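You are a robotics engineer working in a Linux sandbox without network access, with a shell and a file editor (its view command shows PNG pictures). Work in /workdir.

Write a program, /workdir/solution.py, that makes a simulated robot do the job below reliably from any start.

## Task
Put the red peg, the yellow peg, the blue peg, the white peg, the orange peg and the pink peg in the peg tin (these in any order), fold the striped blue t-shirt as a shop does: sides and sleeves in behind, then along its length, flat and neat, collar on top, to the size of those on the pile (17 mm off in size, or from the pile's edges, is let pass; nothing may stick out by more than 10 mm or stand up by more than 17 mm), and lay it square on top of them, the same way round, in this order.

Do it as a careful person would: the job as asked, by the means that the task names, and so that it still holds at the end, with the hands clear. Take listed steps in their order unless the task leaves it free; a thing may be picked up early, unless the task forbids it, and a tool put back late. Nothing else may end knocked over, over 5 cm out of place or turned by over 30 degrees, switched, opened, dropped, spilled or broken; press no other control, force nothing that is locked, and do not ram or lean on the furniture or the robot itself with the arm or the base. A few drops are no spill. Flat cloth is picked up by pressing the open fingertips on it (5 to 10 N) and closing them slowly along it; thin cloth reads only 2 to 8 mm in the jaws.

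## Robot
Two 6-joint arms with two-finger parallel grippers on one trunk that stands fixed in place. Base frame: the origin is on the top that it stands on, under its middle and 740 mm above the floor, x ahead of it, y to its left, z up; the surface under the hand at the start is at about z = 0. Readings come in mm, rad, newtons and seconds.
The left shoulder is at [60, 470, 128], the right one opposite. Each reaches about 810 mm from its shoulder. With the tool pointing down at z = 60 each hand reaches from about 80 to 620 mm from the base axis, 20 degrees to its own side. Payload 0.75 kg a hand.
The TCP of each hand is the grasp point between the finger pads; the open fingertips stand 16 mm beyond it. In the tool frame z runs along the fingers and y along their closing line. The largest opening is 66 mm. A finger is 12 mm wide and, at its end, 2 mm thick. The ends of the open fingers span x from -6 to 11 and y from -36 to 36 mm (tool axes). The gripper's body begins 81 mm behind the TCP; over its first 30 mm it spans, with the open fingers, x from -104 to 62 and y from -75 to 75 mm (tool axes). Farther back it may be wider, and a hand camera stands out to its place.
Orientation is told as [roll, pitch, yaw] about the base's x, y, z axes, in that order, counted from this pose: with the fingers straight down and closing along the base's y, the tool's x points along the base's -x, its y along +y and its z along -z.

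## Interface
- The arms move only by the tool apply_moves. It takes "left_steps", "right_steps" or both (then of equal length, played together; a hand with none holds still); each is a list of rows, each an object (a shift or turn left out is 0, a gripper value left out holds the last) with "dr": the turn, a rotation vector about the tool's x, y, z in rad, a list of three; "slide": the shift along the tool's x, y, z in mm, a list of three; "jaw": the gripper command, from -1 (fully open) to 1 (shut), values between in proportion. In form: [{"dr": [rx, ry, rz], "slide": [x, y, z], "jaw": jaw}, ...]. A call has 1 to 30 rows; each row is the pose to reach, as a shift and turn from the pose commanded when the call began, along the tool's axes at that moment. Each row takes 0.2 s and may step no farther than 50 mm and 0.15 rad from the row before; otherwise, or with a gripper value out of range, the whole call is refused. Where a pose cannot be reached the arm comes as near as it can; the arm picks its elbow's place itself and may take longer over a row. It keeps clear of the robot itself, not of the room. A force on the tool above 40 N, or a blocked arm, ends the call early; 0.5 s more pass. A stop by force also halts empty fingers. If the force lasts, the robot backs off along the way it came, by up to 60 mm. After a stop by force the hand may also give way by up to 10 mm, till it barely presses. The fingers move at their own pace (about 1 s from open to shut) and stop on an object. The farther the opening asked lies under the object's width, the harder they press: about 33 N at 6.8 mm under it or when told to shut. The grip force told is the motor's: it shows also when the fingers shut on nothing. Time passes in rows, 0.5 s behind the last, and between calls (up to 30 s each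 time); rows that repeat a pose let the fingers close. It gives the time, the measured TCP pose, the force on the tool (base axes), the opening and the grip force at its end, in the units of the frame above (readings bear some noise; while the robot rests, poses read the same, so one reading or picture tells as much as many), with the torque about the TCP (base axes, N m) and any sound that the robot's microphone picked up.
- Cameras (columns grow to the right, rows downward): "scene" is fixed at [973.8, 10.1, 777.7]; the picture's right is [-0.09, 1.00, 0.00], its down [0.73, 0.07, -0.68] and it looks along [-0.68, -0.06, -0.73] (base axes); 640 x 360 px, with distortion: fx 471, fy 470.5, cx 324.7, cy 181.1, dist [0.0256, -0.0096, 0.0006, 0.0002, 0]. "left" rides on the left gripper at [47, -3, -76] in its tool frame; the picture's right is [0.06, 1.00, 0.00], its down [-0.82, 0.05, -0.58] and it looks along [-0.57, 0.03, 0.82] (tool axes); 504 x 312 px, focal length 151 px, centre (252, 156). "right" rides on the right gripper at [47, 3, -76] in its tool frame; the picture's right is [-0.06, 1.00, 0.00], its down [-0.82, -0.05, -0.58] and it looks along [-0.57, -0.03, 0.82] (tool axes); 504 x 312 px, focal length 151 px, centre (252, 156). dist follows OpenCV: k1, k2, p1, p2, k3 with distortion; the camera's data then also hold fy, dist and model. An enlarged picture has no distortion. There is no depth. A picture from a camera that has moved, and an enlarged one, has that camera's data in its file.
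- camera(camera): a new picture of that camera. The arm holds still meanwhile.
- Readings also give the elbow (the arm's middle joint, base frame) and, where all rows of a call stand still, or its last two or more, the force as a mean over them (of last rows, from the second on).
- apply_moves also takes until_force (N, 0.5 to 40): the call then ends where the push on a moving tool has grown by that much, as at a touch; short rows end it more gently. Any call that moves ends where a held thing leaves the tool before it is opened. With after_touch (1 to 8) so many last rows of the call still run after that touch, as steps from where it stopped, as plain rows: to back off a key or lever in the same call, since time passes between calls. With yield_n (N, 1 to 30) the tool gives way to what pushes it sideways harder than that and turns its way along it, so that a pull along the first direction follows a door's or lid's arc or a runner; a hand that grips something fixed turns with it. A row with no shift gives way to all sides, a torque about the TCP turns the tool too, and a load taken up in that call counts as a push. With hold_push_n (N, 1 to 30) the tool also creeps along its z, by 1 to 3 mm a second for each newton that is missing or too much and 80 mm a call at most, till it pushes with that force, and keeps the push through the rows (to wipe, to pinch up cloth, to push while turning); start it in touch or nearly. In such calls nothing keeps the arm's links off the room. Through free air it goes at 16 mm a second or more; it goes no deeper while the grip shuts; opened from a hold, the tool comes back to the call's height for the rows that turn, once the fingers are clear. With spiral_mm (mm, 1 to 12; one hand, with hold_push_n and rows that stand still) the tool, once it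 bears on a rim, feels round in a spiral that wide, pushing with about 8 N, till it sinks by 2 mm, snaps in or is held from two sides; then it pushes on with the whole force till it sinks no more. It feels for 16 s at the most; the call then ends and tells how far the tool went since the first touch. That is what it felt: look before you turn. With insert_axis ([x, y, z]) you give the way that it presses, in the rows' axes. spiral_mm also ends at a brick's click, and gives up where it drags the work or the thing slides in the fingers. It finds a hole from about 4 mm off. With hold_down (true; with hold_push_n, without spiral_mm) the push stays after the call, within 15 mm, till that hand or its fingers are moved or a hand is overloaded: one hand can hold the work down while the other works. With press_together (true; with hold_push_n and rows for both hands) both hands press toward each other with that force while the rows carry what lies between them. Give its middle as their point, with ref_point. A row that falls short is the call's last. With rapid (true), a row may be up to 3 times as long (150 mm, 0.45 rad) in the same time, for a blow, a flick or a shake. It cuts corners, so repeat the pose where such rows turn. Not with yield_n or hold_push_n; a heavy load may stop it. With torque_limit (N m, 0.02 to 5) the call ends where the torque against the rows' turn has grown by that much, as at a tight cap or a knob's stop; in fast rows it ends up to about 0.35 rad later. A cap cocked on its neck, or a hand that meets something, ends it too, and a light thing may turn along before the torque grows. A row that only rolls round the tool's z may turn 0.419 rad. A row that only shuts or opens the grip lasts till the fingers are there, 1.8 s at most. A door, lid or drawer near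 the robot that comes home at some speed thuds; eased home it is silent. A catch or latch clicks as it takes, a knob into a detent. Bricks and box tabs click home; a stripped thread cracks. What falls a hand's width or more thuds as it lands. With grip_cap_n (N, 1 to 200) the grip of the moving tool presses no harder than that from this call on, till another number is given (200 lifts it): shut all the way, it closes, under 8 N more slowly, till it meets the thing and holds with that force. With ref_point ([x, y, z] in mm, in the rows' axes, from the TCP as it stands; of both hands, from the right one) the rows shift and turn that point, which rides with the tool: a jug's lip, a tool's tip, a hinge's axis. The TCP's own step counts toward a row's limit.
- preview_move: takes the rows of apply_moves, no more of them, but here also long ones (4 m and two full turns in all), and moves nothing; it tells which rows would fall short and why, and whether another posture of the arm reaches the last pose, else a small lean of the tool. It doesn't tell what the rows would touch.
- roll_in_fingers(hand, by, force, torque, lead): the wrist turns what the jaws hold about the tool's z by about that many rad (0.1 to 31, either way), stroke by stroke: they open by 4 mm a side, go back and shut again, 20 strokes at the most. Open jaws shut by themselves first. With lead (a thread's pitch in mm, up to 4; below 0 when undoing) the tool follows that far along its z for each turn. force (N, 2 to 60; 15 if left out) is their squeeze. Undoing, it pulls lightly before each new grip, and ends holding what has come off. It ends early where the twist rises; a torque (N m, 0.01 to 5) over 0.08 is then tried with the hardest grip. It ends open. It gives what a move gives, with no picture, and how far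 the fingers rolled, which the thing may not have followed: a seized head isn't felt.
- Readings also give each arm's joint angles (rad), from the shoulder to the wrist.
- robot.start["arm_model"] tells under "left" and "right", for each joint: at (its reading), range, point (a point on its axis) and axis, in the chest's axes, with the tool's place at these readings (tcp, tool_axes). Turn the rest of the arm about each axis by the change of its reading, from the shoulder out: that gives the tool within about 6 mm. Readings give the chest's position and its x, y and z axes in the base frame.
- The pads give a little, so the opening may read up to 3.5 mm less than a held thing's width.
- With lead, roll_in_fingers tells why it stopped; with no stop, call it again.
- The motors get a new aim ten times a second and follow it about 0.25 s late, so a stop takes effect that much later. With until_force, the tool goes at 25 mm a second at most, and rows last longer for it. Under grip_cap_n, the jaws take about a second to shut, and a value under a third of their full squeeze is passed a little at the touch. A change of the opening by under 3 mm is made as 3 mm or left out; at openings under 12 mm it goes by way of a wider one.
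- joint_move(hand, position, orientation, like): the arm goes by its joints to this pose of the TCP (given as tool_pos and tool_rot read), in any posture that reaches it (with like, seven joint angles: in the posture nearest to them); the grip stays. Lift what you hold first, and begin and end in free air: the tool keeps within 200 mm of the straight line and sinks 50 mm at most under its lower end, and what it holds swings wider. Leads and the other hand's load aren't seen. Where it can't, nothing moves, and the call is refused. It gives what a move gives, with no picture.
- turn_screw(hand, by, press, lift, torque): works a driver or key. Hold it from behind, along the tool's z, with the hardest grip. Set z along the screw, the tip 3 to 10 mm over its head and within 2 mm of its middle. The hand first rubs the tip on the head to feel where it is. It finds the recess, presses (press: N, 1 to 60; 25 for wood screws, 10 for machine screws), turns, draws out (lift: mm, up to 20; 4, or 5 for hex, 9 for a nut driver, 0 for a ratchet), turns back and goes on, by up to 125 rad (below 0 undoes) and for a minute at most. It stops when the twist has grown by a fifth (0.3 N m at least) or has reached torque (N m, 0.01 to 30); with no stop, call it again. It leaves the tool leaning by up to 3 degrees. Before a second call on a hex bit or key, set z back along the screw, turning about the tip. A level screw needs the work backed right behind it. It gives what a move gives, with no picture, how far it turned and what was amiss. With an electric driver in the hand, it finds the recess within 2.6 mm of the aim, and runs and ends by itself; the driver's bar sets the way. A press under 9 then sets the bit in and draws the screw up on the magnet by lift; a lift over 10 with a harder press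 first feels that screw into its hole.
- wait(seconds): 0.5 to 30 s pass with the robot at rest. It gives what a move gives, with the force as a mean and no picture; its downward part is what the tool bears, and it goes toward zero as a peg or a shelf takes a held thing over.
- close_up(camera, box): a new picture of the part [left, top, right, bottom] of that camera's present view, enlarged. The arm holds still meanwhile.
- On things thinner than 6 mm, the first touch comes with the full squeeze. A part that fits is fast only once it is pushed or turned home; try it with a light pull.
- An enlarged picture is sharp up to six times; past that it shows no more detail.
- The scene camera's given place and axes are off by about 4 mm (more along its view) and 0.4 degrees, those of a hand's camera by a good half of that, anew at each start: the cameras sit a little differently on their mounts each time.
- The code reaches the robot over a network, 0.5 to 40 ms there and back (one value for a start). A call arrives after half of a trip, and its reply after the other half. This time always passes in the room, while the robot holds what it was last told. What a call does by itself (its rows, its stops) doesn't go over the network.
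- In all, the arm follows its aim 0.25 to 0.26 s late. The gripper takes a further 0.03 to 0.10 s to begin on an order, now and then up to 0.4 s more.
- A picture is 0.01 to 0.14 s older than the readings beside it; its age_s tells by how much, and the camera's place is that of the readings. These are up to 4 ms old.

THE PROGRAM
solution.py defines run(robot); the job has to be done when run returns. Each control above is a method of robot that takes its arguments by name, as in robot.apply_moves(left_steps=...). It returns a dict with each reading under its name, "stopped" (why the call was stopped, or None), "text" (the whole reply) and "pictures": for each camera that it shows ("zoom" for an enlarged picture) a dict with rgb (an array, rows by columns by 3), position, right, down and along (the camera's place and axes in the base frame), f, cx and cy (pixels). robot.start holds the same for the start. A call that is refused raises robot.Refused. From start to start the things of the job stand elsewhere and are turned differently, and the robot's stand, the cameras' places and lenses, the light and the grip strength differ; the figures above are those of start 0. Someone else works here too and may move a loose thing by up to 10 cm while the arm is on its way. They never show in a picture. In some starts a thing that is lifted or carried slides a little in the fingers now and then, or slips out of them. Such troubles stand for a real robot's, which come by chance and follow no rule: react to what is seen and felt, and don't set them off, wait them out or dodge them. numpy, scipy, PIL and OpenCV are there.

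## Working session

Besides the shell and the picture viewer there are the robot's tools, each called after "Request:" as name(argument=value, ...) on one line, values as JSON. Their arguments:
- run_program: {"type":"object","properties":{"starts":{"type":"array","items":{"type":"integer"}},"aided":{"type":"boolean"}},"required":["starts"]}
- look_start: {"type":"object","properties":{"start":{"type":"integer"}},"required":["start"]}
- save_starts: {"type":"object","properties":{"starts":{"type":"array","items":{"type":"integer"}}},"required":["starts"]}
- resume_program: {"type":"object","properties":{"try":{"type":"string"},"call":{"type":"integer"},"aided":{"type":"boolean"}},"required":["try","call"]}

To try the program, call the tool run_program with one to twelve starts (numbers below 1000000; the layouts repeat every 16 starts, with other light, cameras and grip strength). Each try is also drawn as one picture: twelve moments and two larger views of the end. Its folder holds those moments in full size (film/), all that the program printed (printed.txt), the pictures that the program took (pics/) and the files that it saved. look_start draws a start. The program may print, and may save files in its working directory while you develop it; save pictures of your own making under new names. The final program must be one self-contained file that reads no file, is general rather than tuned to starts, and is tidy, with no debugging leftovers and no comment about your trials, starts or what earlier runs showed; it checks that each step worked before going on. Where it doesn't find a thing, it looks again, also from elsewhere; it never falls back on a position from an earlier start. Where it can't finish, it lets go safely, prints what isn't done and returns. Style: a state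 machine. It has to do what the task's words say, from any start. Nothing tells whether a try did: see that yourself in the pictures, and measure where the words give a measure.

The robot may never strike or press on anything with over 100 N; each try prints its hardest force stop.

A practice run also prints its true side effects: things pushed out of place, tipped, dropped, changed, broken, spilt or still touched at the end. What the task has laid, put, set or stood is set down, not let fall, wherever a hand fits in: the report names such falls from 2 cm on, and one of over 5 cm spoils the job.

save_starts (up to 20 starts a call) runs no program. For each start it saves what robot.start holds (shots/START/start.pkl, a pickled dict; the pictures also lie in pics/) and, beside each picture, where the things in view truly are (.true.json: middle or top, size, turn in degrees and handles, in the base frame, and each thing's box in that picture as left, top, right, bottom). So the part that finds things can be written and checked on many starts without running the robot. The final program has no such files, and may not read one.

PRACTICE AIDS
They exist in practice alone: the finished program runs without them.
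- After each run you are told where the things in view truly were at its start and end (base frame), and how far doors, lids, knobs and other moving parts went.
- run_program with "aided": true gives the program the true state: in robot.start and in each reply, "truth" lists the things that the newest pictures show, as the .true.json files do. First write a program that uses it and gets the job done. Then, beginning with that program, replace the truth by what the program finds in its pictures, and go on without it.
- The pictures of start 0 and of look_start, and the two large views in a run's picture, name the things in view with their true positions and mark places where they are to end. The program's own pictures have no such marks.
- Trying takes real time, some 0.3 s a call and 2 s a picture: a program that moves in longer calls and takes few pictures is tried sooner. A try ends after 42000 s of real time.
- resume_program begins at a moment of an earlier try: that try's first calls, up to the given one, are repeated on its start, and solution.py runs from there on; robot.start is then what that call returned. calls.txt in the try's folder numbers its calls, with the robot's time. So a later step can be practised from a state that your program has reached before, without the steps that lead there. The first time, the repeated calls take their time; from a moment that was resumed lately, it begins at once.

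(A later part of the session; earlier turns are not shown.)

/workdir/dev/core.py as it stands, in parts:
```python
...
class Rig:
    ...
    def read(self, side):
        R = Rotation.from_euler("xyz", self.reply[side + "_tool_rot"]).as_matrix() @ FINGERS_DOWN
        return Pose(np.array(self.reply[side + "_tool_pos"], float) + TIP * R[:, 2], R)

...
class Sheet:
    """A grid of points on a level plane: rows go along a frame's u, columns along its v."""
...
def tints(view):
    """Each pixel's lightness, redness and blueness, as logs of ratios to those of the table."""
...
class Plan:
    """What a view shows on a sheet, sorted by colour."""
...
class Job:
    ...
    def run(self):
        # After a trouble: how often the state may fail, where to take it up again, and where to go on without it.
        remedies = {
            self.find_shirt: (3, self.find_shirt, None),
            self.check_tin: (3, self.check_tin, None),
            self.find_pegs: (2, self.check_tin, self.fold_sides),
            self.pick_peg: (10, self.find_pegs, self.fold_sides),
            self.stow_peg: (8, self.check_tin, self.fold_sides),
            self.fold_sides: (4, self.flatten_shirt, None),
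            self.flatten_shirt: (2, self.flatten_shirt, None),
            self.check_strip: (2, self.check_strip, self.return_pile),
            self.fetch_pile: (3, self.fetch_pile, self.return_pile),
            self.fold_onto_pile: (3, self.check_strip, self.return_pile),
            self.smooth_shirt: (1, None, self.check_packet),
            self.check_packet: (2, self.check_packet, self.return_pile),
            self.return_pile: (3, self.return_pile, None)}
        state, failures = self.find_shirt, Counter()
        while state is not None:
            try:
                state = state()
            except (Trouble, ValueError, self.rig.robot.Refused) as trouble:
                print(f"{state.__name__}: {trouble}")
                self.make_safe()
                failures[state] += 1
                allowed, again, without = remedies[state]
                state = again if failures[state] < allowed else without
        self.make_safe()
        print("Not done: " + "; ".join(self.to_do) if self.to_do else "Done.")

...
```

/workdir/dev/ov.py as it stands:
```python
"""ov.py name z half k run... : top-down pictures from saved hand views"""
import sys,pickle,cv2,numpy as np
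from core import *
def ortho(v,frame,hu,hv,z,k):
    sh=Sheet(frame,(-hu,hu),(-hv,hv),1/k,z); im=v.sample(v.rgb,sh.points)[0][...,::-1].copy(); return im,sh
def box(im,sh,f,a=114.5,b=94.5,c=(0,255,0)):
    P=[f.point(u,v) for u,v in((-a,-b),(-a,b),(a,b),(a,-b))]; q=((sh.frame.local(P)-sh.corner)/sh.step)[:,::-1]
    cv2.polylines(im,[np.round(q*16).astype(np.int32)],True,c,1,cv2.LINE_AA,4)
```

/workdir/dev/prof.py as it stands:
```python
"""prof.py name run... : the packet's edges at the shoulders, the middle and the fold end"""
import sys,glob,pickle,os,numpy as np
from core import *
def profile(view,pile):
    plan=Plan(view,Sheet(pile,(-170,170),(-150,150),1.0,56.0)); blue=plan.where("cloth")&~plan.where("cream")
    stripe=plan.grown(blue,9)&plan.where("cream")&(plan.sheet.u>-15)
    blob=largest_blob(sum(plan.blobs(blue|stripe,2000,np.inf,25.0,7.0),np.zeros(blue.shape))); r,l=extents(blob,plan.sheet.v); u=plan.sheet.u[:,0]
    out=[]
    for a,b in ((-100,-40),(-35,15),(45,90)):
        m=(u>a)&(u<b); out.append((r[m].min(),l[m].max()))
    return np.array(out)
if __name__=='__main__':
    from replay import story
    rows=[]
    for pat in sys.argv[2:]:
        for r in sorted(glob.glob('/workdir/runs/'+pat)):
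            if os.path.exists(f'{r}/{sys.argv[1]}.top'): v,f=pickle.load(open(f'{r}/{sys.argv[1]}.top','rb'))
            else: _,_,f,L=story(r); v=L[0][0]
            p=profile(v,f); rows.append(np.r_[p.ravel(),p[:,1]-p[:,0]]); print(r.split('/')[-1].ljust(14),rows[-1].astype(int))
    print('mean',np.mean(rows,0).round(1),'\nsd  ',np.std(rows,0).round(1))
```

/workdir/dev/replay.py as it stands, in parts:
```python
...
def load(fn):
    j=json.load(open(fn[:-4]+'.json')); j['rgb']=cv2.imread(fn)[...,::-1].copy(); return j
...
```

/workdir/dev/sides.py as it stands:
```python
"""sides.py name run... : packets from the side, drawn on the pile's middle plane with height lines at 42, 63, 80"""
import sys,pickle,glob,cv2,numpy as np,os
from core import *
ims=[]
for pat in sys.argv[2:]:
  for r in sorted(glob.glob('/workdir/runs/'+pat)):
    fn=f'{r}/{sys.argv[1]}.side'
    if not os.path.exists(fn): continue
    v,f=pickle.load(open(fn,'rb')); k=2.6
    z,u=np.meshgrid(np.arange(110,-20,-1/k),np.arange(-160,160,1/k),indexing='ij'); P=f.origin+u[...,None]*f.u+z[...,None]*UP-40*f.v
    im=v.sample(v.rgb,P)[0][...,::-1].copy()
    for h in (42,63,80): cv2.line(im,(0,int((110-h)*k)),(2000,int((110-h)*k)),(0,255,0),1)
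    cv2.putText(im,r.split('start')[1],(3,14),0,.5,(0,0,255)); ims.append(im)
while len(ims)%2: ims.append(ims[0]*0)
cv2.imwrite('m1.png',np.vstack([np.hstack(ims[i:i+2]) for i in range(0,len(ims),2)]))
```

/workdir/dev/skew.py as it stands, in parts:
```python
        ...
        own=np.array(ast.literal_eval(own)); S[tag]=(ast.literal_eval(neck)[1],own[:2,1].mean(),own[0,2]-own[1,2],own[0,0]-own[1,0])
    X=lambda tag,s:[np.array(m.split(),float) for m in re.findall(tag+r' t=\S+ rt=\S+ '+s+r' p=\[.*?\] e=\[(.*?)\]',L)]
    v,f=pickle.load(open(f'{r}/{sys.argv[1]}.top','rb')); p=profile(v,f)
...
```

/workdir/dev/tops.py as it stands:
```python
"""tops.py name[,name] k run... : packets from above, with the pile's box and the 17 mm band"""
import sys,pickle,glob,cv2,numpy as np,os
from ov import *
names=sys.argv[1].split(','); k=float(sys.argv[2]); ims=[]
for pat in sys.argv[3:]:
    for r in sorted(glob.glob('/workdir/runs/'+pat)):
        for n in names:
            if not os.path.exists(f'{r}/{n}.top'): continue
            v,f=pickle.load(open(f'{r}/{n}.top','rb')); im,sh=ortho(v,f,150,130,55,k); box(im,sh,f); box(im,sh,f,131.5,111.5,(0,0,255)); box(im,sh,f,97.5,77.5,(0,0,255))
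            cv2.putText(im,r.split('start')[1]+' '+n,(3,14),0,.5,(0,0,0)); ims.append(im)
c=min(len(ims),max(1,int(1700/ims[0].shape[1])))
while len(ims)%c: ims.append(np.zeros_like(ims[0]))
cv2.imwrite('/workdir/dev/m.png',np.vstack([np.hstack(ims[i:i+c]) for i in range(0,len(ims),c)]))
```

Request:
run_program(starts=[1008,1022,1009,1023,12,1021,3,1018,1016,1010,1012,1019], aided=true)

```text
start 1008: the program ran to its end; ended at 275 s after 190 calls; force stops 0; side effects: wl pile was pushed out of place; picture: runs/033_start1008/film.png
truly, at the start (base frame, mm): peg middle [577.0, -238.0, 8.0], turned -145.0 degrees; tin top [216.0, -165.0, 4.0], turned 92.0 degrees; peg middle [515.0, -13.0, 8.0], turned -68.0 degrees; peg middle [398.0, -289.0, 8.0], turned 73.0 degrees; peg middle [399.0, -114.0, 8.0], turned 79.0 degrees; peg middle [506.0, -268.0, 8.0], turned -100.0 degrees; peg middle [341.0, -158.0, 8.0], turned 75.0 degrees; striped blue t-shirt middle [334.0, 200.0, 2.0], its own corners (two of the hem, then the upper outer ends) [[565.0, 33.0, 2.0], [566.0, 366.0, 2.0], [219.0, 452.0, 3.0], [219.0, -52.0, 3.0]], the middle of its top edge [131.0, 200.0, 2.0], 100% lying open; peg tin middle [216.0, -165.0, 25.0], turned 92.0 degrees
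truly, at the end (base frame, mm): peg middle [209.0, -185.0, 29.0], turned -177.0 degrees; tin top [208.0, -166.0, 4.0], turned 92.0 degrees; peg middle [208.0, -146.0, 29.0], turned -177.0 degrees; peg middle [164.0, -167.0, 12.0], turned 92.0 degrees; peg middle [224.0, -165.0, 12.0], turned 93.0 degrees; peg middle [194.0, -168.0, 12.0], turned -87.0 degrees; peg middle [253.0, -162.0, 12.0], turned 94.0 degrees; striped blue t-shirt middle [282.0, 238.0, 54.0], its own corners (two of the hem, then the upper outer ends) [[180.0, 209.0, 50.0], [186.0, 239.0, 48.0], [230.0, 214.0, 54.0], [243.0, 296.0, 63.0]], the middle of its top edge [174.0, 239.0, 44.0], 27% lying open; peg tin middle [208.0, -166.0, 25.0], turned 92.0 degrees; folded cream t-shirt middle [274.0, 233.0, 31.0], turned 90.0 degrees; folded red t-shirt middle [269.0, 233.0, 10.0], turned 91.0 degrees
pick_peg: the blue peg was not caught

start 1022: the program ran to its end; ended at 274 s after 183 calls; force stops 0; side effects: wl pile was pushed out of place; picture: runs/033_start1022/film.png
truly, at the start (base frame, mm): peg middle [586.0, -254.0, 8.0], turned 96.0 degrees; tin top [265.0, -208.0, 4.0], turned 89.0 degrees; peg middle [555.0, -114.0, 8.0], turned -105.0 degrees; peg middle [406.0, -143.0, 8.0], turned 89.0 degrees; peg middle [504.0, -50.0, 8.0], turned 85.0 degrees; peg middle [469.0, -236.0, 8.0], turned -108.0 degrees; peg middle [446.0, -15.0, 8.0], turned 87.0 degrees; striped blue t-shirt middle [334.0, 200.0, 2.0], its own corners (two of the hem, then the upper outer ends) [[565.0, 33.0, 2.0], [566.0, 366.0, 2.0], [219.0, 452.0, 3.0], [219.0, -52.0, 3.0]], the middle of its top edge [131.0, 200.0, 2.0], 100% lying open; peg tin middle [265.0, -208.0, 25.0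], turned 89.0 degrees
truly, at the end (base frame, mm): peg middle [250.0, -205.0, 12.0], turned 90.0 degrees; tin top [265.0, -208.0, 4.0], turned 89.0 degrees; peg middle [263.0, -187.0, 29.0], turned 179.0 degrees; peg middle [308.0, -207.0, 12.0], turned 89.0 degrees; peg middle [266.0, -227.0, 29.0], turned -1.0 degrees; peg middle [221.0, -207.0, 12.0], turned -90.0 degrees; peg middle [281.0, -207.0, 12.0], turned 90.0 degrees; striped blue t-shirt middle [280.0, 235.0, 53.0], its own corners (two of the hem, then the upper outer ends) [[189.0, 204.0, 51.0], [186.0, 232.0, 53.0], [237.0, 226.0, 47.0], [212.0, 269.0, 60.0]], the middle of its top edge [172.0, 230.0, 46.0], 27% lying open; peg tin middle [265.0, -208.0, 25.0], turned 89.0 degrees; folded cream t-shirt middle [274.0, 241.0, 31.0], turned 91.0 degrees; folded red t-shirt middle [275.0, 234.0, 10.0], turned 91.0 degrees

start 1009: the program ran to its end; ended at 280 s after 190 calls; force stops 0; side effects: wl pile was pushed out of place; picture: runs/033_start1009/film.png
truly, at the start (base frame, mm): peg middle [572.0, -274.0, 8.0], turned -136.0 degrees; tin top [210.0, -227.0, 4.0], turned 117.0 degrees; peg middle [491.0, -62.0, 8.0], turned -113.0 degrees; peg middle [496.0, -305.0, 8.0], turned 96.0 degrees; peg middle [402.0, -191.0, 8.0], turned 99.0 degrees; peg middle [364.0, -312.0, 8.0], turned -119.0 degrees; peg middle [467.0, -206.0, 8.0], turned 84.0 degrees; striped blue t-shirt middle [313.0, 146.0, 2.0], its own corners (two of the hem, then the upper outer ends) [[542.0, -24.0, 2.0], [547.0, 309.0, 2.0], [202.0, 400.0, 3.0], [195.0, -105.0, 3.0]], the middle of its top edge [110.0, 149.0, 2.0], 100% lying open; peg tin middle [210.0, -227.0, 25.0], turned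 117.0 degrees
truly, at the end (base frame, mm): peg middle [218.0, -245.0, 29.0], turned -152.0 degrees; tin top [210.0, -227.0, 4.0], turned 117.0 degrees; peg middle [199.0, -213.0, 29.0], turned -152.0 degrees; peg middle [194.0, -236.0, 12.0], turned 116.0 degrees; peg middle [247.0, -208.0, 12.0], turned 115.0 degrees; peg middle [172.0, -247.0, 12.0], turned -63.0 degrees; peg middle [222.0, -221.0, 12.0], turned 116.0 degrees; striped blue t-shirt middle [268.0, 237.0, 54.0], its own corners (two of the hem, then the upper outer ends) [[192.0, 209.0, 48.0], [161.0, 255.0, 50.0], [218.0, 230.0, 53.0], [242.0, 303.0, 58.0]], the middle of its top edge [159.0, 234.0, 48.0], 26% lying open; peg tin middle [210.0, -227.0, 25.0], turned 117.0 degrees; folded cream t-shirt middle [266.0, 243.0, 31.0], turned 89.0 degrees; folded red t-shirt middle [266.0, 237.0, 10.0], turned 89.0 degrees
pick_peg: the blue peg was not caught

start 1023: the program ran to its end; ended at 353 s after 227 calls; force stops 0; side effects: wl pile was pushed out of place; picture: runs/033_start1023/film.png
truly, at the start (base frame, mm): peg middle [569.0, -291.0, 8.0], turned 51.0 degrees; tin top [174.0, -209.0, 4.0], turned 83.0 degrees; peg middle [570.0, -152.0, 8.0], turned -90.0 degrees; peg middle [395.0, -225.0, 8.0], turned 74.0 degrees; peg middle [516.0, -72.0, 8.0], turned 88.0 degrees; peg middle [406.0, -329.0, 8.0], turned -52.0 degrees; peg middle [465.0, -195.0, 8.0], turned 98.0 degrees; striped blue t-shirt middle [334.0, 150.0, 2.0], its own corners (two of the hem, then the upper outer ends) [[565.0, -17.0, 2.0], [566.0, 316.0, 2.0], [219.0, 402.0, 3.0], [219.0, -102.0, 3.0]], the middle of its top edge [131.0, 150.0, 2.0], 100% lying open; peg tin middle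 [174.0, -209.0, 25.0], turned 83.0 degrees
truly, at the end (base frame, mm): peg middle [187.0, -213.0, 12.0], turned 81.0 degrees; tin top [174.0, -209.0, 4.0], turned 83.0 degrees; peg middle [171.0, -226.0, 29.0], turned 172.0 degrees; peg middle [214.0, -213.0, 12.0], turned 81.0 degrees; peg middle [175.0, -187.0, 29.0], turned -7.0 degrees; peg middle [131.0, -202.0, 12.0], turned 84.0 degrees; peg middle [159.0, -207.0, 12.0], turned 83.0 degrees; striped blue t-shirt middle [287.0, 244.0, 53.0], its own corners (two of the hem, then the upper outer ends) [[194.0, 236.0, 48.0], [176.0, 266.0, 49.0], [244.0, 243.0, 51.0], [243.0, 285.0, 59.0]], the middle of its top edge [177.0, 240.0, 49.0], 27% lying open; peg tin middle [174.0, -209.0, 25.0], turned 83.0 degrees; folded cream t-shirt middle [279.0, 244.0, 31.0], turned 91.0 degrees; folded red t-shirt middle [267.0, 240.0, 10.0], turned 91.0 degrees
fold_sides: forced

start 12: the program ran to its end; ended at 345 s after 224 calls; force stops 0; side effects: wl pile was pushed out of place; picture: runs/033_start12/film.png
truly, at the start (base frame, mm): peg middle [578.0, -381.0, 8.0], turned 97.0 degrees; tin top [244.0, -294.0, 4.0], turned 93.0 degrees; peg middle [569.0, -241.0, 8.0], turned -92.0 degrees; peg middle [377.0, -272.0, 8.0], turned 120.0 degrees; peg middle [512.0, -274.0, 8.0], turned 120.0 degrees; peg middle [462.0, -386.0, 8.0], turned -113.0 degrees; peg middle [406.0, -155.0, 8.0], turned 101.0 degrees; striped blue t-shirt middle [334.0, 100.0, 2.0], its own corners (two of the hem, then the upper outer ends) [[565.0, -67.0, 2.0], [566.0, 266.0, 2.0], [219.0, 352.0, 3.0], [219.0, -152.0, 3.0]], the middle of its top edge [131.0, 100.0, 2.0], 100% lying open; folded cream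 t-shirt middle [354.0, 540.0, 31.0], turned 106.0 degrees; peg tin middle [244.0, -294.0, 25.0], turned 93.0 degrees; folded red t-shirt middle [345.0, 529.0, 10.0], turned 104.0 degrees
truly, at the end (base frame, mm): peg middle [244.0, -316.0, 29.0], turned 2.0 degrees; tin top [244.0, -294.0, 4.0], turned 93.0 degrees; peg middle [241.0, -275.0, 29.0], turned -177.0 degrees; peg middle [199.0, -299.0, 12.0], turned 92.0 degrees; peg middle [258.0, -294.0, 12.0], turned -89.0 degrees; peg middle [286.0, -295.0, 12.0], turned -87.0 degrees; peg middle [228.0, -295.0, 12.0], turned 92.0 degrees; striped blue t-shirt middle [292.0, 239.0, 54.0], its own corners (two of the hem, then the upper outer ends) [[194.0, 234.0, 50.0], [189.0, 247.0, 52.0], [237.0, 236.0, 61.0], [258.0, 296.0, 55.0]], the middle of its top edge [184.0, 237.0, 49.0], 25% lying open; peg tin middle [244.0, -294.0, 25.0], turned 93.0 degrees; folded cream t-shirt middle [281.0, 238.0, 31.0], turned 91.0 degrees; folded red t-shirt middle [278.0, 238.0, 10.0], turned 91.0 degrees
fold_sides: forced

start 1021: the program ran to its end; ended at 269 s after 180 calls; force stops 0; side effects: wl pile was pushed out of place; picture: runs/033_start1021/film.png
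truly, at the start (base frame, mm): peg middle [611.0, -312.0, 8.0], turned 79.0 degrees; tin top [357.0, -237.0, 4.0], turned 78.0 degrees; peg middle [536.0, -67.0, 8.0], turned -113.0 degrees; peg middle [562.0, -327.0, 8.0], turned 84.0 degrees; peg middle [624.0, -85.0, 8.0], turned 70.0 degrees; peg middle [571.0, -206.0, 8.0], turned -116.0 degrees; peg middle [485.0, -77.0, 8.0], turned 92.0 degrees; striped blue t-shirt middle [407.0, 142.0, 2.0], its own corners (two of the hem, then the upper outer ends) [[642.0, -20.0, 2.0], [635.0, 313.0, 2.0], [288.0, 392.0, 2.0], [297.0, -113.0, 3.0]], the middle of its top edge [204.0, 138.0, 2.0], 100% lying open; peg tin middle [357.0, -237.0, 25.0], turned 78.0 degrees
truly, at the end (base frame, mm): peg middle [398.0, -247.0, 12.0], turned 80.0 degrees; tin top [357.0, -237.0, 4.0], turned 78.0 degrees; peg middle [353.0, -257.0, 29.0], turned 169.0 degrees; peg middle [312.0, -226.0, 12.0], turned 78.0 degrees; peg middle [362.0, -214.0, 29.0], turned -11.0 degrees; peg middle [341.0, -235.0, 12.0], turned -100.0 degrees; peg middle [370.0, -240.0, 12.0], turned 77.0 degrees; striped blue t-shirt middle [275.0, 239.0, 54.0], its own corners (two of the hem, then the upper outer ends) [[169.0, 206.0, 48.0], [170.0, 258.0, 50.0], [219.0, 218.0, 51.0], [237.0, 302.0, 63.0]], the middle of its top edge [167.0, 244.0, 49.0], 26% lying open; peg tin middle [357.0, -237.0, 25.0], turned 78.0 degrees; folded cream t-shirt middle [271.0, 238.0, 31.0], turned 89.0 degrees; folded red t-shirt middle [274.0, 233.0, 10.0], turned 89.0 degrees

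start 3: the program ran to its end; ended at 268 s after 182 calls; force stops 0; side effects: wl pile was pushed out of place; picture: runs/033_start3/film.png
truly, at the start (base frame, mm): peg middle [566.0, -247.0, 8.0], turned -76.0 degrees; tin top [292.0, -224.0, 4.0], turned 122.0 degrees; peg middle [570.0, -87.0, 8.0], turned -101.0 degrees; peg middle [511.0, -267.0, 8.0], turned 86.0 degrees; peg middle [516.0, -79.0, 8.0], turned 103.0 degrees; peg middle [426.0, -243.0, 8.0], turned -91.0 degrees; peg middle [427.0, -23.0, 8.0], turned 80.0 degrees; striped blue t-shirt middle [334.0, 200.0, 2.0], its own corners (two of the hem, then the upper outer ends) [[565.0, 33.0, 2.0], [566.0, 366.0, 2.0], [219.0, 452.0, 3.0], [219.0, -52.0, 3.0]], the middle of its top edge [131.0, 200.0, 2.0], 100% lying open; peg tin middle [292.0, -224.0, 25.0], turned 122.0 degrees
truly, at the end (base frame, mm): peg middle [270.0, -225.0, 12.0], turned -54.0 degrees; tin top [284.0, -215.0, 4.0], turned 127.0 degrees; peg middle [281.0, -192.0, 29.0], turned -143.0 degrees; peg middle [318.0, -188.0, 12.0], turned 125.0 degrees; peg middle [292.0, -230.0, 29.0], turned 38.0 degrees; peg middle [247.0, -241.0, 12.0], turned -52.0 degrees; peg middle [293.0, -206.0, 12.0], turned 124.0 degrees; striped blue t-shirt middle [278.0, 238.0, 54.0], its own corners (two of the hem, then the upper outer ends) [[180.0, 221.0, 52.0], [184.0, 244.0, 49.0], [227.0, 189.0, 52.0], [233.0, 304.0, 58.0]], the middle of its top edge [171.0, 242.0, 45.0], 26% lying open; peg tin middle [284.0, -215.0, 25.0], turned 127.0 degrees; folded cream t-shirt middle [269.0, 235.0, 31.0], turned 88.0 degrees; folded red t-shirt middle [274.0, 236.0, 10.0], turned 89.0 degrees

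start 1018: the program ran to its end; ended at 326 s after 216 calls; force stops 0; side effects: wl pile was pushed out of place; picture: runs/033_start1018/film.png
truly, at the start (base frame, mm): peg middle [565.0, -211.0, 8.0], turned 87.0 degrees; tin top [200.0, -184.0, 4.0], turned 89.0 degrees; peg middle [546.0, -28.0, 8.0], turned 98.0 degrees; peg middle [505.0, -253.0, 8.0], turned 81.0 degrees; peg middle [525.0, -141.0, 8.0], turned 88.0 degrees; peg middle [338.0, -148.0, 8.0], turned -105.0 degrees; peg middle [446.0, -47.0, 8.0], turned 68.0 degrees; striped blue t-shirt middle [334.0, 200.0, 2.0], its own corners (two of the hem, then the upper outer ends) [[565.0, 33.0, 2.0], [566.0, 366.0, 2.0], [219.0, 452.0, 3.0], [219.0, -52.0, 3.0]], the middle of its top edge [131.0, 200.0, 2.0], 100% lying open; peg tin middle [200.0, -184.0, 25.0], turned 89.0 degrees
truly, at the end (base frame, mm): peg middle [185.0, -184.0, 12.0], turned 90.0 degrees; tin top [200.0, -184.0, 4.0], turned 89.0 degrees; peg middle [203.0, -161.0, 29.0], turned 0.0 degrees; peg middle [243.0, -184.0, 12.0], turned 92.0 degrees; peg middle [213.0, -185.0, 12.0], turned 89.0 degrees; peg middle [158.0, -183.0, 12.0], turned -90.0 degrees; peg middle [200.0, -202.0, 29.0], turned -1.0 degrees; striped blue t-shirt middle [277.0, 243.0, 54.0], its own corners (two of the hem, then the upper outer ends) [[179.0, 223.0, 50.0], [181.0, 245.0, 54.0], [219.0, 203.0, 51.0], [242.0, 316.0, 55.0]], the middle of its top edge [167.0, 246.0, 46.0], 27% lying open; peg tin middle [200.0, -184.0, 25.0], turned 89.0 degrees; folded cream t-shirt middle [272.0, 239.0, 31.0], turned 89.0 degrees; folded red t-shirt middle [274.0, 235.0, 10.0], turned 89.0 degrees
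pick_peg: the white peg was not caught
fold_sides: forced

start 1016: the program ran to its end; ended at 271 s after 179 calls; force stops 0; side effects: wl pile was pushed out of place; picture: runs/033_start1016/film.png
truly, at the start (base frame, mm): peg middle [578.0, -233.0, 8.0], turned -96.0 degrees; tin top [223.0, -184.0, 4.0], turned 65.0 degrees; peg middle [573.0, -118.0, 8.0], turned 10.0 degrees; peg middle [514.0, -232.0, 8.0], turned 73.0 degrees; peg middle [383.0, -81.0, 8.0], turned 101.0 degrees; peg middle [366.0, -192.0, 8.0], turned -80.0 degrees; peg middle [479.0, -96.0, 8.0], turned 62.0 degrees; striped blue t-shirt middle [334.0, 200.0, 2.0], its own corners (two of the hem, then the upper outer ends) [[565.0, 33.0, 2.0], [566.0, 366.0, 2.0], [219.0, 452.0, 3.0], [219.0, -52.0, 3.0]], the middle of its top edge [131.0, 200.0, 2.0], 100% lying open; peg tin middle [223.0, -184.0, 25.0], turned 65.0 degrees
truly, at the end (base frame, mm): peg middle [213.0, -199.0, 29.0], turned 155.0 degrees; tin top [223.0, -184.0, 4.0], turned 65.0 degrees; peg middle [235.0, -166.0, 29.0], turned -26.0 degrees; peg middle [263.0, -199.0, 12.0], turned 64.0 degrees; peg middle [184.0, -166.0, 12.0], turned -114.0 degrees; striped blue t-shirt middle [279.0, 237.0, 53.0], its own corners (two of the hem, then the upper outer ends) [[178.0, 203.0, 49.0], [176.0, 248.0, 49.0], [231.0, 233.0, 48.0], [243.0, 306.0, 55.0]], the middle of its top edge [168.0, 247.0, 50.0], 27% lying open; peg tin middle [223.0, -184.0, 25.0], turned 65.0 degrees; folded cream t-shirt middle [271.0, 237.0, 31.0], turned 89.0 degrees; folded red t-shirt middle [274.0, 232.0, 10.0], turned 89.0 degrees

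start 1010: the program ran to its end; ended at 270 s after 182 calls; force stops 0; side effects: wl pile was pushed out of place; picture: runs/033_start1010/film.png
truly, at the start (base frame, mm): peg middle [560.0, -265.0, 8.0], turned 81.0 degrees; tin top [279.0, -174.0, 4.0], turned 126.0 degrees; peg middle [465.0, -18.0, 8.0], turned -86.0 degrees; peg middle [567.0, -147.0, 8.0], turned 63.0 degrees; peg middle [502.0, -179.0, 8.0], turned 75.0 degrees; peg middle [431.0, -256.0, 8.0], turned -88.0 degrees; peg middle [439.0, -115.0, 8.0], turned 91.0 degrees; striped blue t-shirt middle [334.0, 200.0, 2.0], its own corners (two of the hem, then the upper outer ends) [[565.0, 33.0, 2.0], [566.0, 366.0, 2.0], [219.0, 452.0, 3.0], [219.0, -52.0, 3.0]], the middle of its top edge [131.0, 200.0, 2.0], 100% lying open; peg tin middle [279.0, -174.0, 25.0], turned 126.0 degrees
truly, at the end (base frame, mm): peg middle [291.0, -164.0, 12.0], turned 129.0 degrees; tin top [279.0, -173.0, 4.0], turned 126.0 degrees; peg middle [266.0, -156.0, 29.0], turned -145.0 degrees; peg middle [289.0, -189.0, 29.0], turned 37.0 degrees; peg middle [265.0, -184.0, 12.0], turned 125.0 degrees; peg middle [243.0, -201.0, 12.0], turned -54.0 degrees; peg middle [315.0, -149.0, 12.0], turned 130.0 degrees; striped blue t-shirt middle [277.0, 239.0, 53.0], its own corners (two of the hem, then the upper outer ends) [[185.0, 210.0, 51.0], [184.0, 247.0, 53.0], [219.0, 222.0, 52.0], [221.0, 291.0, 57.0]], the middle of its top edge [170.0, 252.0, 45.0], 27% lying open; peg tin middle [279.0, -173.0, 25.0], turned 126.0 degrees; folded cream t-shirt middle [272.0, 235.0, 31.0], turned 88.0 degrees; folded red t-shirt middle [276.0, 229.0, 10.0], turned 88.0 degrees

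start 1012: the program ran to its end; ended at 267 s after 179 calls; force stops 0; side effects: wl pile was pushed out of place; picture: runs/033_start1012/film.png
truly, at the start (base frame, mm): peg middle [558.0, -262.0, 8.0], turned 71.0 degrees; tin top [201.0, -198.0, 4.0], turned 83.0 degrees; peg middle [564.0, -126.0, 8.0], turned -116.0 degrees; peg middle [385.0, -116.0, 8.0], turned 99.0 degrees; peg middle [525.0, -28.0, 8.0], turned 93.0 degrees; peg middle [412.0, -292.0, 8.0], turned -109.0 degrees; peg middle [460.0, -41.0, 8.0], turned 93.0 degrees; striped blue t-shirt middle [334.0, 200.0, 2.0], its own corners (two of the hem, then the upper outer ends) [[565.0, 33.0, 2.0], [566.0, 366.0, 2.0], [219.0, 452.0, 3.0], [219.0, -52.0, 3.0]], the middle of its top edge [131.0, 200.0, 2.0], 100% lying open; peg tin middle [201.0, -198.0, 25.0], turned 83.0 degrees
truly, at the end (base frame, mm): peg middle [188.0, -196.0, 12.0], turned 84.0 degrees; tin top [201.0, -198.0, 4.0], turned 83.0 degrees; peg middle [215.0, -218.0, 29.0], turned 174.0 degrees; peg middle [247.0, -201.0, 12.0], turned 84.0 degrees; peg middle [207.0, -177.0, 29.0], turned -5.0 degrees; peg middle [161.0, -194.0, 12.0], turned -96.0 degrees; peg middle [219.0, -201.0, 12.0], turned 83.0 degrees; striped blue t-shirt middle [290.0, 240.0, 54.0], its own corners (two of the hem, then the upper outer ends) [[207.0, 214.0, 50.0], [182.0, 273.0, 47.0], [238.0, 227.0, 48.0], [239.0, 299.0, 58.0]], the middle of its top edge [179.0, 244.0, 43.0], 27% lying open; peg tin middle [201.0, -198.0, 25.0], turned 83.0 degrees; folded cream t-shirt middle [283.0, 238.0, 31.0], turned 90.0 degrees; folded red t-shirt middle [280.0, 231.0, 10.0], turned 90.0 degrees

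start 1019: the program ran to its end; ended at 310 s after 207 calls; force stops 0; side effects: wl pile was pushed out of place; picture: runs/033_start1019/film.png
truly, at the start (base frame, mm): peg middle [548.0, -251.0, 8.0], turned -93.0 degrees; tin top [293.0, -233.0, 4.0], turned 61.0 degrees; peg middle [555.0, -116.0, 8.0], turned -101.0 degrees; peg middle [501.0, -251.0, 8.0], turned 81.0 degrees; peg middle [507.0, -151.0, 8.0], turned 97.0 degrees; peg middle [450.0, -288.0, 8.0], turned -87.0 degrees; peg middle [392.0, -59.0, 8.0], turned 69.0 degrees; striped blue t-shirt middle [334.0, 200.0, 2.0], its own corners (two of the hem, then the upper outer ends) [[565.0, 33.0, 2.0], [566.0, 366.0, 2.0], [219.0, 452.0, 3.0], [219.0, -52.0, 3.0]], the middle of its top edge [131.0, 200.0, 2.0], 100% lying open; peg tin middle [293.0, -233.0, 25.0], turned 61.0 degrees
truly, at the end (base frame, mm): peg middle [306.0, -240.0, 12.0], turned -121.0 degrees; tin top [293.0, -233.0, 4.0], turned 61.0 degrees; peg middle [303.0, -215.0, 29.0], turned 151.0 degrees; peg middle [331.0, -253.0, 12.0], turned 62.0 degrees; peg middle [285.0, -249.0, 29.0], turned -29.0 degrees; peg middle [257.0, -212.0, 12.0], turned -121.0 degrees; peg middle [282.0, -226.0, 12.0], turned 60.0 degrees; striped blue t-shirt middle [271.0, 235.0, 54.0], its own corners (two of the hem, then the upper outer ends) [[181.0, 166.0, 51.0], [176.0, 228.0, 51.0], [209.0, 210.0, 47.0], [220.0, 288.0, 61.0]], the middle of its top edge [164.0, 205.0, 42.0], 27% lying open; peg tin middle [293.0, -233.0, 25.0], turned 61.0 degrees; folded cream t-shirt middle [272.0, 235.0, 31.0], turned 101.0 degrees; folded red t-shirt middle [261.0, 221.0, 10.0], turned 100.0 degrees
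fold_sides: forced
```

```bash
cd /workdir/dev; R="033_start1008 033_start1022 033_start1009 033_start1021 033_start3 033_start1016 033_start1010 033_start1012 033_start1018 033_start1019 033_start1023 033_start12"; python3 tops.py p3 1.0 $R; python3 prof.py p3 $R; python3 sides.py p3 $R; for r in $R; do echo $r $(grep -h "^  R " ../runs/$r/log.txt | awk '{print $2,$4}') $(grep -h "measure_strip" ../runs/$r/log.txt) $(grep -h misfit ../runs/$r/log.txt | awk '{print $2}'); done
```

```text
033_start1008  [-85 101 -85  99 -89  95 186 184 184]
033_start1022  [-114   81 -103   88  -91   91  195  191  182]
033_start1009  [-95  87 -95  88 -99  87 182 183 186]
033_start1021  [-92  92 -88  90 -89  88 184 178 177]
033_start3     [-85  99 -85  95 -84  89 184 180 173]
033_start1016  [-95  92 -92  91 -84  87 187 183 171]
033_start1010  [-90 101 -86  99 -84  92 191 185 176]
033_start1012  [-89  95 -89  93 -85  90 184 182 175]
033_start1018  [-82 106 -82 102 -87  90 188 184 177]
033_start1019  [-94  87 -90  87 -84  87 181 177 171]
033_start1023  [-93  86 -94  89 -95  94 179 183 189]
033_start12    [-83  85 -88  87 -89  87 168 175 176]
mean [-91.4  92.7 -89.8  92.3 -88.3  89.8 184.1 182.1 178.1] 
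sd   [8.1 7.5 5.4 5.  4.6 2.7 6.4 4.  5.6]
033_start1008 s0 22.0 p0 80.0 p3 73.0 measure_strip (547,32,-2) 421.0 174.0
033_start1022 s0 22.0 p0 76.0 p3 74.0 measure_strip (549,38,-1) 422.0 176.0
033_start1009 s0 21.0 p0 88.0 p3 73.0 measure_strip (546,41,-0) 423.0 177.0
033_start1021 s0 22.0 p0 78.0 p3 72.0 measure_strip (550,43,-1) 425.0 172.0
033_start3 s0 25.0 p0 77.0 p3 76.0 measure_strip (553,39,-1) 423.0 170.0
033_start1016 s0 22.0 p0 75.0 p3 70.0 measure_strip (550,36,-1) 419.0 173.0
033_start1010 s0 23.0 p0 77.0 p3 72.0 measure_strip (552,35,-1) 421.0 169.0
033_start1012 s0 23.0 p0 77.0 p3 72.0 measure_strip (551,38,-0) 423.0 172.0
033_start1018 s0 22.0 p0 75.0 p3 71.0 measure_strip (548,48,1) 422.0 170.0 0.157 0.104 0.099
033_start1019 s0 26.0 p0 76.0 p3 72.0 measure_strip (547,39,-1) 421.0 167.0 0.192 0.192 0.125 0.111
033_start1023 s0 28.0 p0 75.0 p3 72.0 measure_strip (550,40,-1) 419.0 180.0 0.201 0.201 0.238 0.238 0.123 0.126
033_start12 s0 24.0 p0 82.0 p3 78.0 measure_strip (544,40,-0) 417.0 179.0 0.195 0.195 0.194 0.194 0.086 0.084
```

View /workdir/dev/m.png

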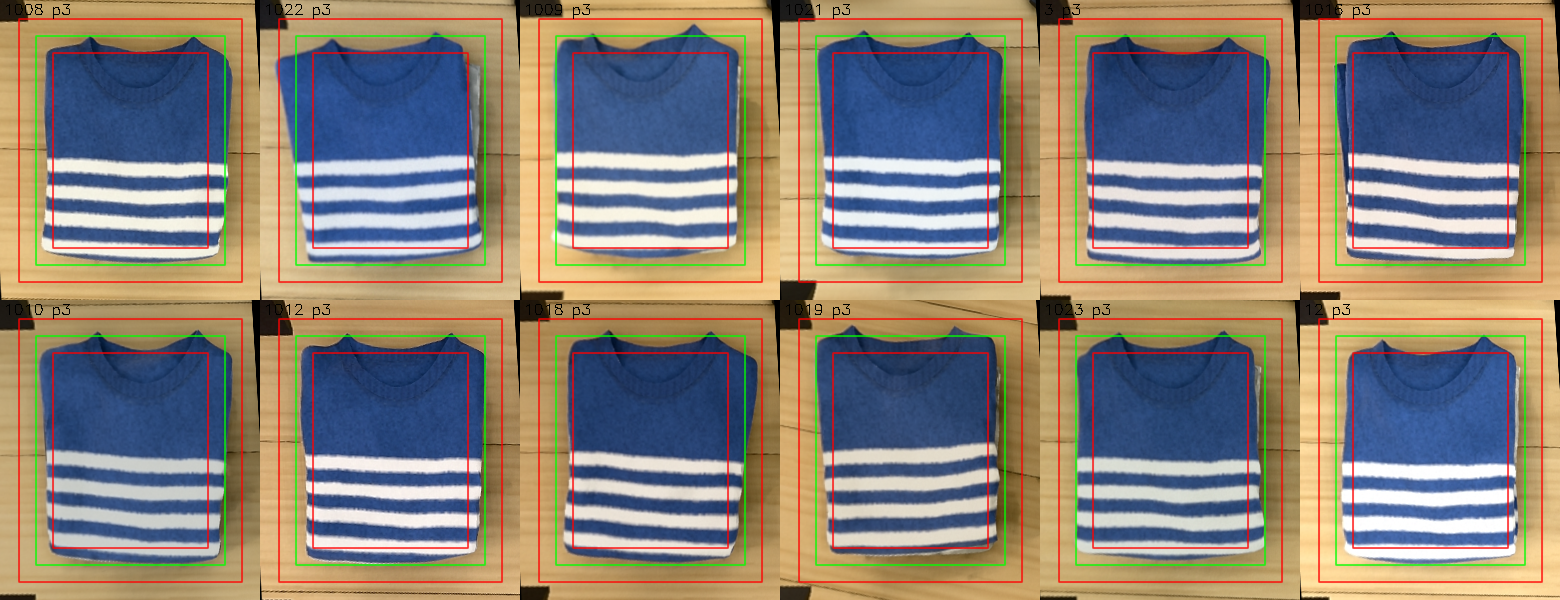

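```bash
cd /workdir/dev; cat > skew2.py <<'E'
import sys,glob,re,pickle,numpy as np,ast
from core import *
from prof import profile
np.set_printoptions(precision=1,suppress=True,linewidth=220)
def stripes(v,f):
    plan=Plan(v,Sheet(f,(0,85),(-60,60),1.,60.)); g=cv2.GaussianBlur(plan.tints[2],(0,0),2.); du,dv=np.gradient(g)
    return np.angle(np.sum((du+1j*dv)[5:-5,5:-5]**2),True)/2
rows=[];names=[]
for pat in sys.argv[2:]:
  for r in sorted(glob.glob('/workdir/runs/'+pat)):
    L=open(r+'/log.txt').read(); L=L[L.rindex('fold_onto_pile'):]
    X=lambda tag,s,k:[np.array(m.split(),float) for m in re.findall(tag+r' t=\S+ rt=\S+ '+s+r' .*?\b'+k+r'=\[(.*?)\]',L)]
    W=lambda s:float(re.findall(r'shut t=\S+ rt=\S+ '+s+r' .* w=(\S+)',L)[0])
    d=lambda tag,i:X(tag,'r','e')[i]-X(tag,'l','e')[i]
    v,f=pickle.load(open(f'{r}/{sys.argv[1]}.top','rb')); p=profile(v,f)
    s0=re.findall(r'R s0 top \S+ own (\[\[.*?\]\]) neck (\[.*?\]) cor (\[\[.*\]\])',L)[0]; cor=np.array(ast.literal_eval(s0[2]))
    rows.append(np.r_[p[0].mean()-p[2].mean(),stripes(v,f),p[2].mean(),d('shut',0),d('foll',0)[[0,2]],d('foll',1)[[0,2]],d('foll',2)[[0,2]],W('r'),W('l'),ast.literal_eval(s0[1])[1],cor[:,1].mean()]); names.append(r.split('start')[1])
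A=np.array(rows); H='turn stripe fold px py pz lx lz hx hz ex ez wr wl neck cen'.split()
print('     ',' '.join(f'{h:>6}' for h in H))
for i in np.argsort(A[:,0]): print(names[i].rjust(5),' '.join(f'{x:6.1f}' for x in A[i]))
print(' corr',' '.join(f'{np.corrcoef(A[:,0],A[:,k])[0,1]:6.2f}' for k in range(A.shape[1])))
print('   sd',' '.join(f'{x:6.1f}' for x in A.std(0)))
E
python3 skew2.py p3 '033_*'; sed -n '/^fold_onto_pile/,$p' ../runs/033_start1022/log.txt | cut -c1-200
```

```text
        turn stripe   fold     px     py     pz     lx     lz     hx     hz     ex     ez     wr     wl   neck    cen
 1022  -16.5    1.9    0.0    1.5    1.1    1.2    4.5    2.4    1.9    0.3   -5.0    6.0    7.7    7.3   -3.0   -1.0
 1019   -5.0    2.6    1.5    0.4    0.8   -3.2    3.7    0.4   -1.3   -1.1   -5.6    4.4    7.8    7.0   -8.0    1.0
 1023   -3.0   -1.2   -0.5   -0.6    0.9   -2.7    0.5   -2.2   -0.8   -2.4   -8.0    3.3    7.1    6.5    2.0   -1.0
 1016   -3.0   -4.7    1.5   -1.6    0.2   -3.7   -1.4    0.0   -1.5   -2.2   -7.2    3.9    6.8    6.8    1.0   -2.0
 1012    0.5   -2.1    2.5    1.1    2.3   -0.6   -2.7   -4.0   -2.3   -0.4   -9.9    2.0    6.9    6.7   -1.0   -2.0
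 1021    0.5   -1.6   -0.5    1.8    5.1    0.3   -0.6   -1.8   -2.7   -0.6   -8.4    5.0    7.5    6.5   -5.0   -2.8
 1010    1.5   -4.0    4.0   -0.5    2.3    0.3   -2.9   -1.1   -3.9    1.1   -8.0    4.3    7.2    6.5   -9.0   -5.5
 1009    2.0   -0.3   -6.0    1.6    3.6   -0.8   -0.7   -2.0   -3.5   -2.0   -7.1    3.1    6.3    6.0   -5.0    2.2
   12    2.0   -0.8   -1.0   -3.0    3.1    0.1   -2.4   -0.7   -0.7   -0.7   -7.7    3.5    6.8    6.0   -5.0   -8.0
    3    4.5   -2.2    2.5    2.0    3.2    1.0   -1.2    0.2   -0.7    1.4   -6.6    4.3    7.6    7.0   -7.0   -4.0
 1008    5.0   -2.5    3.0    3.3    1.2    4.4    5.5   -0.4    1.4   -1.5   -6.3    6.1    7.0    5.9   -9.0   -6.0
 1018   10.5   -4.4    1.5    1.8    1.7   -0.5    0.6   -1.0   -0.5    0.4   -6.8    5.5    6.3    5.0   -9.0   -5.2
 corr   1.00  -0.64   0.13   0.18   0.34   0.22  -0.35  -0.49  -0.29   0.14  -0.36  -0.08  -0.58  -0.77  -0.47  -0.49
   sd    6.3    2.2    2.5    1.7    1.4    2.1    2.7    1.5    1.7    1.2    1.3    1.2    0.5    0.6    3.7    2.9
fold_onto_pile 223.4 rt=1850
  R s0 top 22.0 own [[-5, -32, 2], [-4, 12, 1], [-348, -72, 1], [-347, 68, 5]] neck [-432, -3, 2] cor [[-2, 80], [-426, 85], [-427, -80], [-10, -89]]
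    shut t=232.2 rt=2145 l p=[332.3  81.9   7.5] e=[ 0.7 -0.3  1.5] er=[-0.4  0.2  0.4] F=[-2.9  2.8 11.9] w=7.3
    shut t=232.2 rt=2145 r p=[332.1   3.    8.7] e=[2.2 0.8 2.7] er=[ 0.4 -0.3 -0.2] F=[-1.5 -4.7 12.5] w=7.7
    hold 4 7.3 7.7
    foll t=235.0 rt=2363 l p=[299.   83.3 254.9] e=[-2.7 -2.5 -0.1] er=[-0.3  0.1 -0.2] F=[-0.2 -2.8 -5.5] w=7.0
    foll t=235.0 rt=2363 r p=[301.7   0.  257.3] e=[1.8 0.2 2.3] er=[0.5 0.3 0.1] F=[ 0.7  1.9 -5.2] w=7.0
    hold 5 7.0 7.0
    foll t=237.4 rt=2519 l p=[119.1 262.8 273.4] e=[-2.  -1.3  1.4] er=[-0.4 -0.4  0. ] F=[ 2.9 -4.4  2.5] w=6.6
    foll t=237.4 rt=2519 r p=[129.5 179.4 273.7] e=[-0.1  0.8  1.7] er=[0.3 0.  0.3] F=[ -3.7 -12.1  -4.3] w=6.6
    hold 6 6.6 6.6
    foll t=242.1 rt=2884 l p=[353.3 289.9  66.3] e=[-0.9 -3.7  0.3] er=[-0.6  0.6 -0.3] F=[-7.2  0.2  1. ] w=6.6
    foll t=242.1 rt=2884 r p=[358.1 202.   72.3] e=[-5.9  5.8  6.3] er=[1.  0.4 0.4] F=[-6.4 -7.1  1.8] w=6.6
    foll t=245.8 rt=3057 l p=[363.6 327.1 150.7] e=[-0.3 -0.7  0.7] er=[-0.4 -0.  -0.2] F=[-0.8 -1.2 -6.1] w=50.4
    foll t=245.8 rt=3057 r p=[382.5 167.  150.9] e=[2.2 2.4 0.9] er=[ 0.5 -0.1 -0.2] F=[10.9 15.2 -0.9] w=49.3
  R p0 top 76.0 own [[-84, -32, 52], [-86, -5, 54], [-37, -14, 47], [-59, 33, 61]] neck [-101, -3, 46] cor [[104, -82], [95, 88], [-101, 77], [-88, -107]]
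    foll t=247.3 rt=3065 l p=[345.8 288.1  97.9] e=[-0.8  1.7 -2.1] er=[-0.4  0.4  0.4] F=[1.1 0.3 4.3] w=36.4
    foll t=247.3 rt=3065 r p=[352.5 205.1 107.7] e=[2.6 2.6 7.7] er=[ 1.  -0.7 -0. ] F=[-3.1 -6.4  1.6] w=36.4
    foll t=251.7 rt=3292 l p=[335.6 295.6 119.9] e=[1.4 0.6 1.9] er=[-0.2 -0.3  0.1] F=[-0.2  1.  -4.5] w=66.1
    foll t=251.7 rt=3292 r p=[341.9 194.5 119.6] e=[3.7 1.5 1.6] er=[ 0.6 -0.   0. ] F=[11.6 21.9  0.7] w=66.1
    foll t=264.3 rt=4039 l p=[343.4 332.4 170.5] e=[-1.2 -2.   0.5] er=[-0.1  0.   0.1] F=[-0.2 -0.3 -4.3] w=66.1
    foll t=264.3 rt=4039 r p=[356.3 157.1 172.8] e=[4.5 2.5 2.8] er=[ 0.8 -0.4 -0.2] F=[10.6 17.2  1.8] w=66.1
check_packet 264.3 rt=4039
   view 38 left None
   view 39 left [167.6   0.  340.2 138.7]
  T p3 top 74.0 open 0.27 own [[189, 204, 51], [186, 232, 53], [237, 226, 47], [212, 269, 60]] neck [172.0, 230.0, 46.0] c [280.0, 235.0, 53.0] cor [[388, 162], [368, 334], [167, 309], [193, 126]] 
   view 40 right (152, 70, 352, 190)
  R p3 top 74.0 own [[-85, -34, 51], [-87, -6, 53], [-36, -14, 47], [-59, 30, 60]] neck [-101, -8, 46] cor [[113, -84], [99, 89], [-103, 72], [-84, -112]]
```

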